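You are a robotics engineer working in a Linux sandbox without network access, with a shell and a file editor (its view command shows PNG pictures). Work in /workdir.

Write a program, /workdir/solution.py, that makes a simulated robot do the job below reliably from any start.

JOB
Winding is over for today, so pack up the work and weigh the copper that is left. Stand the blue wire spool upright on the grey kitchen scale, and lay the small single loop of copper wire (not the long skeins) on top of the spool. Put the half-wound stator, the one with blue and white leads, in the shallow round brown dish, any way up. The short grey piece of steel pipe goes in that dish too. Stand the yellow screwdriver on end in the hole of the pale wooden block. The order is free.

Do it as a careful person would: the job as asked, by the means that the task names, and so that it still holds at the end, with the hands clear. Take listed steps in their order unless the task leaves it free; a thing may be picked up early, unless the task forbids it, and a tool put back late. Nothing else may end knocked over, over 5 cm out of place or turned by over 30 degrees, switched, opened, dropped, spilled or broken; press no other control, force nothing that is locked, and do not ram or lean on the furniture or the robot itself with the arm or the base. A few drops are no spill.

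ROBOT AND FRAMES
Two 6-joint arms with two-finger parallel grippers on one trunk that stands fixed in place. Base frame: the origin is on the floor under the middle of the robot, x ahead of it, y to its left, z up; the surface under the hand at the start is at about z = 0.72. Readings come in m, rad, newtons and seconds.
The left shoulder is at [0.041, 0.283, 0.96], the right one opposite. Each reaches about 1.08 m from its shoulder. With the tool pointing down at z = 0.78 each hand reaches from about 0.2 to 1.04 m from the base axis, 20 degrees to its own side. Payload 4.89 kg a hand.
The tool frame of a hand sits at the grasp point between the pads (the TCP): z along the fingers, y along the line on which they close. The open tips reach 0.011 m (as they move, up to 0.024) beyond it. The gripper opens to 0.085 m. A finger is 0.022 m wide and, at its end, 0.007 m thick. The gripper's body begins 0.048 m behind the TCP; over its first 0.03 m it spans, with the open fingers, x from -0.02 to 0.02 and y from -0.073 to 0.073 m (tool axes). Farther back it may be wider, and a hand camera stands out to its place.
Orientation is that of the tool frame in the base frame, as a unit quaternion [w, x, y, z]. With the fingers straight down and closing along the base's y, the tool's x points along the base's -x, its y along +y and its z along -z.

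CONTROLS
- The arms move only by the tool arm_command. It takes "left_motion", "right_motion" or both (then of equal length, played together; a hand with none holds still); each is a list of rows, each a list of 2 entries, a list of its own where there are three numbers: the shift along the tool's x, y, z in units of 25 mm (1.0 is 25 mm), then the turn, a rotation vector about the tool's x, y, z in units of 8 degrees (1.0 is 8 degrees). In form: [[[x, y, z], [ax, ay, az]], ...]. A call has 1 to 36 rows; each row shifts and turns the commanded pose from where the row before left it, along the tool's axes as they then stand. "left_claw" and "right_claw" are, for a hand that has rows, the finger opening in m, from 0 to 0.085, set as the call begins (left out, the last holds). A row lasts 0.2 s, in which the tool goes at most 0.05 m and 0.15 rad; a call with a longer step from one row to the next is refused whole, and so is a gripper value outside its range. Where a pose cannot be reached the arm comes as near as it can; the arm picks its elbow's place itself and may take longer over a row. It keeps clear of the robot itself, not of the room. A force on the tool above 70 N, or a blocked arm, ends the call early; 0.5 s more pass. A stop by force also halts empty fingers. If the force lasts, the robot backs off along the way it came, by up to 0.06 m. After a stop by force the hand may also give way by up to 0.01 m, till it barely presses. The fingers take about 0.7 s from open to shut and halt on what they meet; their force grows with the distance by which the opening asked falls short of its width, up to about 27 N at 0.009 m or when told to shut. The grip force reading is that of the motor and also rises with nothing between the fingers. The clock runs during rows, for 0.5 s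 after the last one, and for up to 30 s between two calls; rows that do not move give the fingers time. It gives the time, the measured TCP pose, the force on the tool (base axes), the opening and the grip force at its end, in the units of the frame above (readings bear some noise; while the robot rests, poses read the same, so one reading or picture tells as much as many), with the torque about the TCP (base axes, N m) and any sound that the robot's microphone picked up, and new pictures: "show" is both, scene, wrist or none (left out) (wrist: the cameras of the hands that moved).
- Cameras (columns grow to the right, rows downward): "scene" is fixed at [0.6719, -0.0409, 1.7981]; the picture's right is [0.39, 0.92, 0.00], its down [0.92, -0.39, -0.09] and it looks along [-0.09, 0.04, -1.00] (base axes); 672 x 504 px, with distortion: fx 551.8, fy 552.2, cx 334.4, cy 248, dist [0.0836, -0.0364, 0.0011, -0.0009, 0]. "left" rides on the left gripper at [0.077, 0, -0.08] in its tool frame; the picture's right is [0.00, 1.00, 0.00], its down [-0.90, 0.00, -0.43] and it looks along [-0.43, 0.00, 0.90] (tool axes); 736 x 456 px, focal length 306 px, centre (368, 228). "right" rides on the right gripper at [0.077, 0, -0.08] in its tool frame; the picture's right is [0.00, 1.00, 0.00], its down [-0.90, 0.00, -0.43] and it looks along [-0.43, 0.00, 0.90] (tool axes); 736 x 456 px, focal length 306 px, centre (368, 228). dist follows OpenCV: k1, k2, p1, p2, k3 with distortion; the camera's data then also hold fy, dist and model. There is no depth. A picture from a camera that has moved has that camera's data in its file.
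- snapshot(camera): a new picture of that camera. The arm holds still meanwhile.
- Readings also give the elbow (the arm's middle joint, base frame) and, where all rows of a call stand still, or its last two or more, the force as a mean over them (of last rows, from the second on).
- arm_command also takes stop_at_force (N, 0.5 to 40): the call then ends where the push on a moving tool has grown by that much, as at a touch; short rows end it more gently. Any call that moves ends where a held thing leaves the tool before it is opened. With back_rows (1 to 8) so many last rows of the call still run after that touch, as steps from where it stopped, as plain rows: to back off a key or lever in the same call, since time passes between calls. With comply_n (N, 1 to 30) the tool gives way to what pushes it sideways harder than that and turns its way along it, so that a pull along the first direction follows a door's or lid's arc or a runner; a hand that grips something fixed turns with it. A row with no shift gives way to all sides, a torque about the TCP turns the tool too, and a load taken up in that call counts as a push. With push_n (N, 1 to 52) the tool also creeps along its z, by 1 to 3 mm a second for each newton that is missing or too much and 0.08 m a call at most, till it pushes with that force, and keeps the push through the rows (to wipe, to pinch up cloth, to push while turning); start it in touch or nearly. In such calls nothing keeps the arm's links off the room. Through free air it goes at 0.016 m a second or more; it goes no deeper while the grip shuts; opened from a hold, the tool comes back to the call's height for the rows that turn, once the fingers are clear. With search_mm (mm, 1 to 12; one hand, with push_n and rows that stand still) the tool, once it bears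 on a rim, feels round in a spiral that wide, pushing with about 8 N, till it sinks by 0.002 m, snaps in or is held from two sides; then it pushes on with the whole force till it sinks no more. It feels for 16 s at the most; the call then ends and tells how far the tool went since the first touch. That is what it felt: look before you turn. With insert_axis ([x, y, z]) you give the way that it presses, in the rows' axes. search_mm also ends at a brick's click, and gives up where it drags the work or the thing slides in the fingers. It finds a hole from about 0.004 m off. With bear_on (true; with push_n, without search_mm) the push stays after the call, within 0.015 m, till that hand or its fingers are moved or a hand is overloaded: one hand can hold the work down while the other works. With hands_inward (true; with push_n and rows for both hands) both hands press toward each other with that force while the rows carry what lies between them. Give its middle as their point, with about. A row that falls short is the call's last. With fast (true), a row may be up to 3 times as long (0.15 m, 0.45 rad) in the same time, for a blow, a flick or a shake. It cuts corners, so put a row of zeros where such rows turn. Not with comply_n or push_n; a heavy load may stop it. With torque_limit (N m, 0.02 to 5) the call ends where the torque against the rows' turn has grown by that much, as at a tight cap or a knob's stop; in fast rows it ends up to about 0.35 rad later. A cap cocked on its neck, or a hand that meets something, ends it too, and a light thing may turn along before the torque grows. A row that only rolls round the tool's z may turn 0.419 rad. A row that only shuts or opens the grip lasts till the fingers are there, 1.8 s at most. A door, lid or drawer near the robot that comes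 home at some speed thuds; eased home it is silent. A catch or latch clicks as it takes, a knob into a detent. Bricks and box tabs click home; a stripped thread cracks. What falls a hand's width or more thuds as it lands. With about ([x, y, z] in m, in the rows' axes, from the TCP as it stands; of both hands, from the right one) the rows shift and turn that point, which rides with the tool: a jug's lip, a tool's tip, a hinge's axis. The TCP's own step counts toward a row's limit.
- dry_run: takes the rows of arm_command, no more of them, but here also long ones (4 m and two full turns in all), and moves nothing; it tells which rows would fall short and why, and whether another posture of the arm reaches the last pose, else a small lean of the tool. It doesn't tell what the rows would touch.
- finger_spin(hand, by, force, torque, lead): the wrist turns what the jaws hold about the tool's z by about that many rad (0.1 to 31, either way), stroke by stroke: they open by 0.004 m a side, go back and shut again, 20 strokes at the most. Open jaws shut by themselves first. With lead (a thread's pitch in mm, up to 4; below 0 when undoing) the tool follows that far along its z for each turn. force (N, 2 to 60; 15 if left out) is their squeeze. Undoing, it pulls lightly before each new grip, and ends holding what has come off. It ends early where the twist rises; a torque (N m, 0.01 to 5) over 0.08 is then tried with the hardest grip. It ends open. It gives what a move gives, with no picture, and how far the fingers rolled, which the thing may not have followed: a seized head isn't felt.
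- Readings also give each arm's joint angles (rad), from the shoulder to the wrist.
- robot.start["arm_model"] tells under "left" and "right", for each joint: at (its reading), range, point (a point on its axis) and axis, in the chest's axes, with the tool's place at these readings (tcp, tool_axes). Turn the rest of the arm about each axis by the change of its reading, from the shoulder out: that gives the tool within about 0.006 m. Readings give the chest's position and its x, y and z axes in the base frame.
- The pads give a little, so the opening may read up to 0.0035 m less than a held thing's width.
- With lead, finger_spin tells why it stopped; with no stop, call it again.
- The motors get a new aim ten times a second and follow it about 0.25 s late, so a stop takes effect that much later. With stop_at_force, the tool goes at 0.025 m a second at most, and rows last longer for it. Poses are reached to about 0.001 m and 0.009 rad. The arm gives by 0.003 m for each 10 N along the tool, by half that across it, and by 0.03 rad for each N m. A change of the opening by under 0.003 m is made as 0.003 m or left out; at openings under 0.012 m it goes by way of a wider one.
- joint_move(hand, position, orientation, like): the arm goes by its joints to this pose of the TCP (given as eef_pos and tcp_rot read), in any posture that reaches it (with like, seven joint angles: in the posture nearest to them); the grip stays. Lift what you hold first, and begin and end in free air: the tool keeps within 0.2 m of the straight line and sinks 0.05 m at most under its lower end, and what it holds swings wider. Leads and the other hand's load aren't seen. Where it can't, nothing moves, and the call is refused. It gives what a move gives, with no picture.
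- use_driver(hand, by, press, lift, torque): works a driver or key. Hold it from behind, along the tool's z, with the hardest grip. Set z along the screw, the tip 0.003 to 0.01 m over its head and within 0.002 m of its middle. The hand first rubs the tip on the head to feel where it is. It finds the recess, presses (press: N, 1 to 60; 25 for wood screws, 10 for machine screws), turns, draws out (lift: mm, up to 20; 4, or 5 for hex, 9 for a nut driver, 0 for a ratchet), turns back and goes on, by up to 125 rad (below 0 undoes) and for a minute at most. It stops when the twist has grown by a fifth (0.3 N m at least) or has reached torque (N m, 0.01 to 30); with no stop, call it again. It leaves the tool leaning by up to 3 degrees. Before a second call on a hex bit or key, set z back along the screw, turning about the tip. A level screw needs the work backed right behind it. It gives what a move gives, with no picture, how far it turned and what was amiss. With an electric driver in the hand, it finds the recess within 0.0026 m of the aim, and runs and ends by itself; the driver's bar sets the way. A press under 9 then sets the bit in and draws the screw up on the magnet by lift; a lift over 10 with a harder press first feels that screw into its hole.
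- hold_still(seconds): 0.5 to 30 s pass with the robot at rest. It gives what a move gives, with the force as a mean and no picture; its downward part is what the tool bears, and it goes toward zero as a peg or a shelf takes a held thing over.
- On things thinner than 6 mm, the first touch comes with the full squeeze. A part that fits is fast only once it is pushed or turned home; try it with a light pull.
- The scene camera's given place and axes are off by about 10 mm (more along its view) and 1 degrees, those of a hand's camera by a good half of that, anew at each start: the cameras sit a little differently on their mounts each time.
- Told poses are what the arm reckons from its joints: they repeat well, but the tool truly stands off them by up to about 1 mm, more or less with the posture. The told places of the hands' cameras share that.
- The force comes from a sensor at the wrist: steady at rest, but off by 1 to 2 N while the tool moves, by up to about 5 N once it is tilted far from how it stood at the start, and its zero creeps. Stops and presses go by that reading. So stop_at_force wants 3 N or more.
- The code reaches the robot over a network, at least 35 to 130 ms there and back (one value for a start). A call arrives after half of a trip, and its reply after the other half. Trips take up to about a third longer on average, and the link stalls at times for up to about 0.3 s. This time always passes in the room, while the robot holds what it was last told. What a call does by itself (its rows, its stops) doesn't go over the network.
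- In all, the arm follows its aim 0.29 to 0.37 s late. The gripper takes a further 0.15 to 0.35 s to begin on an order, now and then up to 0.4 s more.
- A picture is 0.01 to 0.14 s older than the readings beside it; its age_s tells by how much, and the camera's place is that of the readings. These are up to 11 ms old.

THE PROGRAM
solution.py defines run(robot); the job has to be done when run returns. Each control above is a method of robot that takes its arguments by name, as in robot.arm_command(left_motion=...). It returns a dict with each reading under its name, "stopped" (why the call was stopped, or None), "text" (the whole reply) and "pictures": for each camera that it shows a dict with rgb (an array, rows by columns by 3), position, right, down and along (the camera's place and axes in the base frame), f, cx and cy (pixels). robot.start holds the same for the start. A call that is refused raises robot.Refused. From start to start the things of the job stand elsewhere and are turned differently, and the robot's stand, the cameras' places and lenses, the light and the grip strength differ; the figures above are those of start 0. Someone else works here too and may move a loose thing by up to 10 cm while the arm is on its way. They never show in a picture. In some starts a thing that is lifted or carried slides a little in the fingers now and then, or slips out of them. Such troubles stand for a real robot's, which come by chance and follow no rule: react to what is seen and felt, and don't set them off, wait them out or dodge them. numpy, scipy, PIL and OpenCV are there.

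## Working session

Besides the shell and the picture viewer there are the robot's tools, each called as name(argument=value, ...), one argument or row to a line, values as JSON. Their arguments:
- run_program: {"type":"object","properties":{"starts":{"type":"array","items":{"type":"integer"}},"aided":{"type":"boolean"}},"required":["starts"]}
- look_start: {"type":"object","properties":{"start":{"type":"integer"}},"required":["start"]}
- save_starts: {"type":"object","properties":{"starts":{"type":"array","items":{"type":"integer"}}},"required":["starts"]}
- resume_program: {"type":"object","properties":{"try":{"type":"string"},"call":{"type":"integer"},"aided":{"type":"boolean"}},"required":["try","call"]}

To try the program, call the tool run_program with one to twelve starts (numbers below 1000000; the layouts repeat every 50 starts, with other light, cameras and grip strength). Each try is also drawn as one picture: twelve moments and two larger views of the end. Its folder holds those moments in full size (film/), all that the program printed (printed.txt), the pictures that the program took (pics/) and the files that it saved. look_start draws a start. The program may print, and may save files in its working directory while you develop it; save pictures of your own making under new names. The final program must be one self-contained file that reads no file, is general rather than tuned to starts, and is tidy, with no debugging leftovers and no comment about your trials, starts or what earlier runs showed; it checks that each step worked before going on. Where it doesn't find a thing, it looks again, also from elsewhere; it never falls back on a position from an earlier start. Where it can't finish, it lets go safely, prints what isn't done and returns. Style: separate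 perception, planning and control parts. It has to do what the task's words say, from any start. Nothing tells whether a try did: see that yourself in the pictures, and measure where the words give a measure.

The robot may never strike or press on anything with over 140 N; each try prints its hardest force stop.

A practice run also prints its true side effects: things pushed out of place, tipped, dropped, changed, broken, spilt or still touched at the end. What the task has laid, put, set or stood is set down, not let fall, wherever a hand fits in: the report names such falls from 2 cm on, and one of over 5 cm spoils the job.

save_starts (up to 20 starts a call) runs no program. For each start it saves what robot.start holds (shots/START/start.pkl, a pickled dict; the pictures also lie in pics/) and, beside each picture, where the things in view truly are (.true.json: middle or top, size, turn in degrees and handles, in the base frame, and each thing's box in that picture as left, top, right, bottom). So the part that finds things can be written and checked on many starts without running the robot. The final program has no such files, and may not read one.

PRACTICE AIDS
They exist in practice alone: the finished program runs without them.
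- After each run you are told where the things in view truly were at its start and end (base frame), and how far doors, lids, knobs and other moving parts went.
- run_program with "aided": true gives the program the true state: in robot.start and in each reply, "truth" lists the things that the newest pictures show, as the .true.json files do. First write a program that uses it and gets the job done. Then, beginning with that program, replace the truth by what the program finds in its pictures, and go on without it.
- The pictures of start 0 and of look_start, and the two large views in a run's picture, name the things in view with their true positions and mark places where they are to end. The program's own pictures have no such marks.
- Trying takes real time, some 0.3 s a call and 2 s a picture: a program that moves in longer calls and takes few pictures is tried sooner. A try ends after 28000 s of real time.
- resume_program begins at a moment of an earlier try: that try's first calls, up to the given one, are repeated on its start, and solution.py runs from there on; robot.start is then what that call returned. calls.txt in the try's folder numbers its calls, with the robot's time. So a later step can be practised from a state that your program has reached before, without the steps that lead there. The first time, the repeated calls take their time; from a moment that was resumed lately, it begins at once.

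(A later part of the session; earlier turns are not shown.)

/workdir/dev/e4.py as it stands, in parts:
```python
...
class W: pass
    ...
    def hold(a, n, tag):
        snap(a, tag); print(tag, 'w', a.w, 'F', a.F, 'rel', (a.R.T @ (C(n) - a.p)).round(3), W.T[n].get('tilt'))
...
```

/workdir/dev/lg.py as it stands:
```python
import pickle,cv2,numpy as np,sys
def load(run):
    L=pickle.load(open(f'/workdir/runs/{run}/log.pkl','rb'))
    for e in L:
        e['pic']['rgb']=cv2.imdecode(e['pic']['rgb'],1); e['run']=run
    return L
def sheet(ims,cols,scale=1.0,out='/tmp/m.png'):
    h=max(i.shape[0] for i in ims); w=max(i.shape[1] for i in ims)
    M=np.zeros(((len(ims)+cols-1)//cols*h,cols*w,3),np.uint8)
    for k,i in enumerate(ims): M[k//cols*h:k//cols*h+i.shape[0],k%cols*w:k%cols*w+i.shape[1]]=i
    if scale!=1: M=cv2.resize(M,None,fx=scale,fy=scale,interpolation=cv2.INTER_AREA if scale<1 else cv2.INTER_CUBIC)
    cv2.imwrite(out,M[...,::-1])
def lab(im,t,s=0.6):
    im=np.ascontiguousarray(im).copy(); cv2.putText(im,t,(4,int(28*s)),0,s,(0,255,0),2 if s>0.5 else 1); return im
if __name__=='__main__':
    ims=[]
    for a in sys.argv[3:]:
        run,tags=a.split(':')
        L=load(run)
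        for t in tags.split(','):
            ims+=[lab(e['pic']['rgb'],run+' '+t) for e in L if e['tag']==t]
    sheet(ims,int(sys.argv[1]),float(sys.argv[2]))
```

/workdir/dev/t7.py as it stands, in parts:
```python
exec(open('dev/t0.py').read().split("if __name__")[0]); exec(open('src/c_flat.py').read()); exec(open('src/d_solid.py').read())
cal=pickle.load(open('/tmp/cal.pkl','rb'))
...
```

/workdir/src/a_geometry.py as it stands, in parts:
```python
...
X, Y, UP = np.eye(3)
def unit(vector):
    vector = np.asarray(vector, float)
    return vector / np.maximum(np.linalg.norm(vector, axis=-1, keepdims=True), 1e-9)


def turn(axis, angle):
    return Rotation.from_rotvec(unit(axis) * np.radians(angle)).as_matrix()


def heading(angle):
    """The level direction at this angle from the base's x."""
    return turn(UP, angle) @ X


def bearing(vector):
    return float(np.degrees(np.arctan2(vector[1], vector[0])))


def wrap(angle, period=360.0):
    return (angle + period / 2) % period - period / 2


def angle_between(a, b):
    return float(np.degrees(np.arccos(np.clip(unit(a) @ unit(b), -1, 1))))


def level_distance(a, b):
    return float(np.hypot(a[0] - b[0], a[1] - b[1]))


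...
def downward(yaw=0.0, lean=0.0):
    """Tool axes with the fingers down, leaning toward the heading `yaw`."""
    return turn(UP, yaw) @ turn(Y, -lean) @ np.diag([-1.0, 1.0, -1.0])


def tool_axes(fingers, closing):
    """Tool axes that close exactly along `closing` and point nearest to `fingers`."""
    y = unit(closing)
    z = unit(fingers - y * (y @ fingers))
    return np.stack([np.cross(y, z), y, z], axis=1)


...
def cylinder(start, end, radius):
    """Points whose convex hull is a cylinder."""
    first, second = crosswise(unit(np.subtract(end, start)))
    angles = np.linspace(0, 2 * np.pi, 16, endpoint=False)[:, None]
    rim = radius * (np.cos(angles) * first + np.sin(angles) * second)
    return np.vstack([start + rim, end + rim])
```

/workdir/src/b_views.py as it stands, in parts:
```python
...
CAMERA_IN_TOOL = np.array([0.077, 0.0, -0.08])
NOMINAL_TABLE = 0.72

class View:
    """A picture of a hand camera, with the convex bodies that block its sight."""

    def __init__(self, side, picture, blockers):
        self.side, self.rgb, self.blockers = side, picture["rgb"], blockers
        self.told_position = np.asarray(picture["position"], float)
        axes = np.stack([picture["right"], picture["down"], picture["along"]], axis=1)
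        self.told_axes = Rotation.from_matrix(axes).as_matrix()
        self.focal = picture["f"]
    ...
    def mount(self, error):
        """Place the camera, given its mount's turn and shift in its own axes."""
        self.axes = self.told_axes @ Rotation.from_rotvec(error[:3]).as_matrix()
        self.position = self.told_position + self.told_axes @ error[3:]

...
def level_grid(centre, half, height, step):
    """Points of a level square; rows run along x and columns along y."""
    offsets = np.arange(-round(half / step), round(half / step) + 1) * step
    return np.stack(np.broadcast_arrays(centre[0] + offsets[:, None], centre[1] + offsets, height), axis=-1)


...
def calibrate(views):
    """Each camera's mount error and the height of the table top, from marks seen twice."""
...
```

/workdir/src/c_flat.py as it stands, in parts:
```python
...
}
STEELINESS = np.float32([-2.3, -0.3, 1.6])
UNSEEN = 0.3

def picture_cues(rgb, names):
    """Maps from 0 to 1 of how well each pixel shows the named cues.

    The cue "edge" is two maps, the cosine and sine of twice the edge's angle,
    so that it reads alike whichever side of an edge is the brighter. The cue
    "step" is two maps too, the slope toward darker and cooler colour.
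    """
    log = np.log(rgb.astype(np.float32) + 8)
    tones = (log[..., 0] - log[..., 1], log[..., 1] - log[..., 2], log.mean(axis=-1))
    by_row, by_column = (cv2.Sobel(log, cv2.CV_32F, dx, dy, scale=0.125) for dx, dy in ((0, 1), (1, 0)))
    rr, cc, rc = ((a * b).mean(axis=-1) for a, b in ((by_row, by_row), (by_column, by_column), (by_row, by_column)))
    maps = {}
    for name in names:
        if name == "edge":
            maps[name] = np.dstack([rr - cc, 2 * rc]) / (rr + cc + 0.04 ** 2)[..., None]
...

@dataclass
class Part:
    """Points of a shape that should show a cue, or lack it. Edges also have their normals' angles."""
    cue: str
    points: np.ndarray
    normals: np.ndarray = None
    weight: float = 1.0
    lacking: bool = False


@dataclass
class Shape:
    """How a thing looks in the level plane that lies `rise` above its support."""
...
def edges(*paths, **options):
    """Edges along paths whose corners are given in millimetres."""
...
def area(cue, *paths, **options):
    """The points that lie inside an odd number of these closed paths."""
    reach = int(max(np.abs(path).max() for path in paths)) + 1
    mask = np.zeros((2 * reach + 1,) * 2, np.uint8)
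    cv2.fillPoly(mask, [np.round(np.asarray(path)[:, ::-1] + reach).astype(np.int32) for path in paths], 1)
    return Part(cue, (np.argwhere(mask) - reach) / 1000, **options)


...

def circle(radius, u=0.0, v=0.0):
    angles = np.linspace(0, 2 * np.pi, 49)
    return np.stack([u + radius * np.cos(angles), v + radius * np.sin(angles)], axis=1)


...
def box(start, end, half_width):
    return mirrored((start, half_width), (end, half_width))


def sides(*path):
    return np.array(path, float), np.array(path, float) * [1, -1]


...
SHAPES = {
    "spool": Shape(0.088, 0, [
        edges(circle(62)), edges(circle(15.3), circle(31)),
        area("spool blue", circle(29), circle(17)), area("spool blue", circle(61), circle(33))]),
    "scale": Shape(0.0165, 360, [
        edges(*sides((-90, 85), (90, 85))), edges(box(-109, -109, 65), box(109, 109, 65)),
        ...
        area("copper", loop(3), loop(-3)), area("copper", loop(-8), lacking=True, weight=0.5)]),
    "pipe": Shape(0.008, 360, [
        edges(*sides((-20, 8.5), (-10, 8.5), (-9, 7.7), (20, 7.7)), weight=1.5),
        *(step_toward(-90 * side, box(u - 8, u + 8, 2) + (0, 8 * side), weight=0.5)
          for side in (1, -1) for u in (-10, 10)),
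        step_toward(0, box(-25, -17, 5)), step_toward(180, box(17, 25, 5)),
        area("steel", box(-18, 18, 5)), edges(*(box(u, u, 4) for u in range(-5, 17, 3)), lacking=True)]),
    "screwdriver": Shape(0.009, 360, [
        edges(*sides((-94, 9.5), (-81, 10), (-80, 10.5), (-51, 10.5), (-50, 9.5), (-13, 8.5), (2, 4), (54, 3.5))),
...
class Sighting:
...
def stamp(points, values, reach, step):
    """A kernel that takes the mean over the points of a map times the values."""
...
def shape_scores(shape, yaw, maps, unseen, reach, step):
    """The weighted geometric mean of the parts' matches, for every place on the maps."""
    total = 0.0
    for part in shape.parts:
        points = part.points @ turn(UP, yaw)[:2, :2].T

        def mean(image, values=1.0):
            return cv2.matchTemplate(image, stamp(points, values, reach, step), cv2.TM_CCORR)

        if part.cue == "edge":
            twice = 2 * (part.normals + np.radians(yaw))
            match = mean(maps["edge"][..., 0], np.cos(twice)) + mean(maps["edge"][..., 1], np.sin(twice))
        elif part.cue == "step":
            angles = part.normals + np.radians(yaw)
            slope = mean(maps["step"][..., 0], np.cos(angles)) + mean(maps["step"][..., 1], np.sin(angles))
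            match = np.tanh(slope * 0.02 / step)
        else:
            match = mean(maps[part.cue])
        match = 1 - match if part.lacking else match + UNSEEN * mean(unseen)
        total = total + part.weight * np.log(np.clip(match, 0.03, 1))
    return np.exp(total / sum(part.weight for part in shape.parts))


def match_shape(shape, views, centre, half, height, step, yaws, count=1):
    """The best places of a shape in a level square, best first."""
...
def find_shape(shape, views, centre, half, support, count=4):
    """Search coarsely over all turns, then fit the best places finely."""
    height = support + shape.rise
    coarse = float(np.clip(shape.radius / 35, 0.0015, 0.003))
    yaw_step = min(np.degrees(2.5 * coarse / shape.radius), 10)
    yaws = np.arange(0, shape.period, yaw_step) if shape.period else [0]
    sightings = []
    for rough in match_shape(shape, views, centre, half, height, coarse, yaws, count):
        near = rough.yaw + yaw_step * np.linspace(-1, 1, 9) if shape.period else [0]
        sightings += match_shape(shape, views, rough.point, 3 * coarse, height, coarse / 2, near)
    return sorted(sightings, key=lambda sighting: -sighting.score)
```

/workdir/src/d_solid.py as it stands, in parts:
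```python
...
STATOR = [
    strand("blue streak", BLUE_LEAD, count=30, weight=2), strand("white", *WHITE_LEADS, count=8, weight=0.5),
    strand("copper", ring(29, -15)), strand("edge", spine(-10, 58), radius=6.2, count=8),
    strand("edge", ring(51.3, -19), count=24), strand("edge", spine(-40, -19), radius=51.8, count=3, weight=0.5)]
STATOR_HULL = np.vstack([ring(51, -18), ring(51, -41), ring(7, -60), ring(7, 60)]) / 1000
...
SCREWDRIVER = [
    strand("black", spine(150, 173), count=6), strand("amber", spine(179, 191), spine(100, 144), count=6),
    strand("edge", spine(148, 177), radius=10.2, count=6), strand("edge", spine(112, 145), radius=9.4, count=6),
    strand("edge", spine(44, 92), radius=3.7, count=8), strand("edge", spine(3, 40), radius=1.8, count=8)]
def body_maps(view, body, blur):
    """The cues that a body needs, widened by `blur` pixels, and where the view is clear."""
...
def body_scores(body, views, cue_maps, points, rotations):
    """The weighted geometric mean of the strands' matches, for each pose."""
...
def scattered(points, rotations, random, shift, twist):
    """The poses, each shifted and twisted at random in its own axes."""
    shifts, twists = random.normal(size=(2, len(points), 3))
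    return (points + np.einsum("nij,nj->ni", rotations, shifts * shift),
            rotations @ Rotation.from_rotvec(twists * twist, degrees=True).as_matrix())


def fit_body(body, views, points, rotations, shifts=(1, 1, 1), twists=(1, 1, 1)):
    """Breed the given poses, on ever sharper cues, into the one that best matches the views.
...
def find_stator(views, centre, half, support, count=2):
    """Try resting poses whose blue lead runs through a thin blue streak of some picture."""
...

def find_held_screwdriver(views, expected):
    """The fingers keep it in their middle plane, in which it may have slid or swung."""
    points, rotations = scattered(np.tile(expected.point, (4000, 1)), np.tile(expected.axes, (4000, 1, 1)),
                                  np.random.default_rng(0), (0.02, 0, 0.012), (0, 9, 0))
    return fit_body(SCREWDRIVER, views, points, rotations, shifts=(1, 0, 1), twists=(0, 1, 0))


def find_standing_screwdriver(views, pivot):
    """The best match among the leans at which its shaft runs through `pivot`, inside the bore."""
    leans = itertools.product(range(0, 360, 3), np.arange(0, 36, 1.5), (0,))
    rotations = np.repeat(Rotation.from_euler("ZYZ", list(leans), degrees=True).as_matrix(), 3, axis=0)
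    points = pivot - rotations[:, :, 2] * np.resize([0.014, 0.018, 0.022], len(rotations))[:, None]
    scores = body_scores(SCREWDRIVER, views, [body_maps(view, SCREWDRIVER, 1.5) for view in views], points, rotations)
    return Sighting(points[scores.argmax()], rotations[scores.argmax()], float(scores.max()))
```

```bash
cd /workdir; cat dev/e5.py dev/e6.py | cut -c1-220; tail -n 12 runs/007_start4/printed.txt | cut -c1-200; python3 - <<'EOF'
import sys; sys.path.insert(0,'dev')
from lg import *
L=load('006_start1')
for e in L:
    if e['tag'] in ('sp_a','sp_lift','sp_over'): print(e['tag'],e['truth'].get('lined stator'),e['truth']['blue wire spool'],e['p'])
EOF
```

```text
def job(robot):
    st = {'r': robot.start}; W.st = st; W.held = None; W.T = {}; note(robot.start, 'start')
    L, Rr = Arm(robot, 'left', st), Arm(robot, 'right', st)
    def f(tag):
        L.grip(None, 3); print(tag, L.p, L.w, L.F, st['r']['left_ft_torque'])
    n = 'blue wire spool'; W.held = n
    c = C(n); g = c + [0, 0.0365, 0.044]
    mv(L, [0.5, 0.45, 1.0], down())
    look(Rr, np.r_[c[:2], 0.73], 0.2, down(35, 40), 'side')
    look(Rr, np.r_[c[:2], 0.73], 0.3, down(45, 50), 'side')
    mv(L, g + Z * 0.06, down(), claw=0.066)
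    mv(L, g, step=0.01, stop_at_force=8); L.grip(0.0, 6); f('shut')
    for k in range(4):
        mv(L, L.p + Z * 0.008, step=0.004); f('up')
        if k % 2: snap(Rr, 'side')
    for a in (20, -20, 0):
        Rn = down(a); mv(L, np.r_[c[:2], L.p[2]] + Rn[:, 1] * 0.0365, Rn, turn=0.06); f('twist')
    snap(Rr, 'side')
    for k in range(3):
        mv(L, L.p + Z * 0.015, step=0.004); f('up')
    snap(Rr, 'side')
def job(robot):
    st = {'r': robot.start}; W.st = st; W.held = None; W.T = {}; note(robot.start, 'start')
    L, Rr = Arm(robot, 'left', st), Arm(robot, 'right', st)
    def f(tag):
        L.grip(None, 3); print(tag, '%.1f,%.1f,%.1f|%.2f' % (*(L.F - F0), st['r']['left_ft_torque'][2]), end='; ')
    n = 'blue wire spool'; W.held = n
    c = C(n); g = c + [0, 0.0365, 0.044]
    mv(Rr, [0.5, -0.35, 1.0], down())
    mv(L, g + Z * 0.06, down(), claw=0.066); snap(L, 'pre')
    mv(L, g, step=0.01, stop_at_force=8); L.grip(None, 3); F0 = L.F; L.grip(0.0, 6); f('shut')
    mv(L, L.p + Z * 0.008, step=0.004); f('up'); z = L.p[2]; snap(L, 'up')
    def turn(a):
        Rn = down(a); mv(L, np.r_[c[:2], z] + Rn[:, 1] * 0.0365, Rn, turn=0.09); f('t%d' % a)
    for a in (8, 16, 24, 12, 0, -8, -16, -24, -12, 0): turn(a)
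    snap(L, 'up')
    mv(L, L.p + Z * 0.03, step=0.01); f('lift')
    mv(L, L.p + [-0.02, 0.01, 0], step=0.01); f('probe'); snap(L, 'up')
    if np.linalg.norm((L.F - F0)[:2]) > 1.8: print('SNAG'); return
    pan = C('kitchen scale pan'); mv(L, np.r_[pan[:2] + [0, 0.0365], L.p[2]], step=0.025); f('over')
    print()
    for k, dz in enumerate((0.004, 0.010, 0.004, 0.010, 0.007, 0.007)):
        mv(L, L.p - Z * 0.04, step=0.004, stop_at_force=5); p = L.p; mv(L, L.p - Z * dz); f('press'); L.grip(0.066, 6); f('open')
        mv(L, p + Z * 0.006); f('rel')
        if L.F[2] < -3:
            mv(L, p - Z * 0.008); f('again'); mv(L, p + Z * 0.006); f('rel')
        print()
        mv(L, p); L.grip(0.0, 6); mv(L, L.p + Z * 0.012)
up [0.7236 0.3349 0.8184] 0.0536 [-0.2 -2.  -6.4] [0.03, -0.1, -0.04]
up [0.7236 0.3349 0.8271] 0.0536 [ 0.7 -2.9 -6.8] [-0.04, 0.0, -0.04]
up [0.7238 0.3347 0.8345] 0.0536 [-0.5 -1.7 -6.4] [0.02, -0.12, -0.1]
up [0.7237 0.3348 0.8426] 0.0536 [ 0.4 -2.3 -6.7] [-0.02, -0.02, -0.13]
twist [0.7112 0.3303 0.8425] 0.0536 [ 3.3 -8.3 -7.5] [-0.45, -0.06, -0.38]
twist [0.7349 0.3353 0.843 ] 0.0532 [-0.3  0.2 -5.8] [0.21, -0.1, 0.01]
twist [0.7235 0.3341 0.8426] 0.0532 [ 0.5 -0.3 -5.8] [0.24, 0.07, -0.01]
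MOVED small copper coil [ 0.006  0.009 -0.003] None None None at side 37.8
MOVED taped screwdriver [0.005 0.01  0.   ] 21.0 20.0 30 at side 37.8
up [0.7231 0.3342 0.8579] 0.0532 [ 0.8 -0.7 -6.6] [0.21, 0.02, -0.01]
up [0.7232 0.3347 0.8722] 0.0532 [ 0.   0.2 -6.4] [0.18, 0.01, -0.01]
up [0.723  0.334  0.8871] 0.0532 [-0.1 -0.1 -6.5] [0.24, -0.01, -0.02]
sp_a {'name': 'lined stator', 'centre': [0.959, 0.183, 0.776], 'size': [0.123, 0.123, 0.114], 'yaw': -81.0, 'tilt': 19, 'foot_top_z': [0.697, 0.855]} {'name': 'blue wire spool', 'centre': [0.941, 0.304, 0.766], 'size': [0.125, 0.125, 0.088], 'yaw': -86.0, 'tilt': 0, 'foot_top_z': [0.721, 0.81]} [0.8876 0.3038 0.9356]
sp_lift {'name': 'lined stator', 'centre': [0.953, 0.177, 0.779], 'size': [0.123, 0.123, 0.114], 'yaw': -81.0, 'tilt': 23, 'foot_top_z': [0.701, 0.857]} {'name': 'blue wire spool', 'centre': [0.942, 0.308, 0.802], 'size': [0.125, 0.125, 0.088], 'yaw': -86.0, 'tilt': 1, 'foot_top_z': [0.757, 0.848]} [0.9416 0.3411 0.8481]
sp_over {'name': 'lined stator', 'centre': [0.953, 0.177, 0.779], 'size': [0.123, 0.123, 0.114], 'yaw': -81.0, 'tilt': 23, 'foot_top_z': [0.701, 0.857]} {'name': 'blue wire spool', 'centre': [0.48, 0.269, 0.804], 'size': [0.125, 0.125, 0.088], 'yaw': -86.0, 'tilt': 0, 'foot_top_z': [0.759, 0.848]} [0.4794 0.3034 0.8498]
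```

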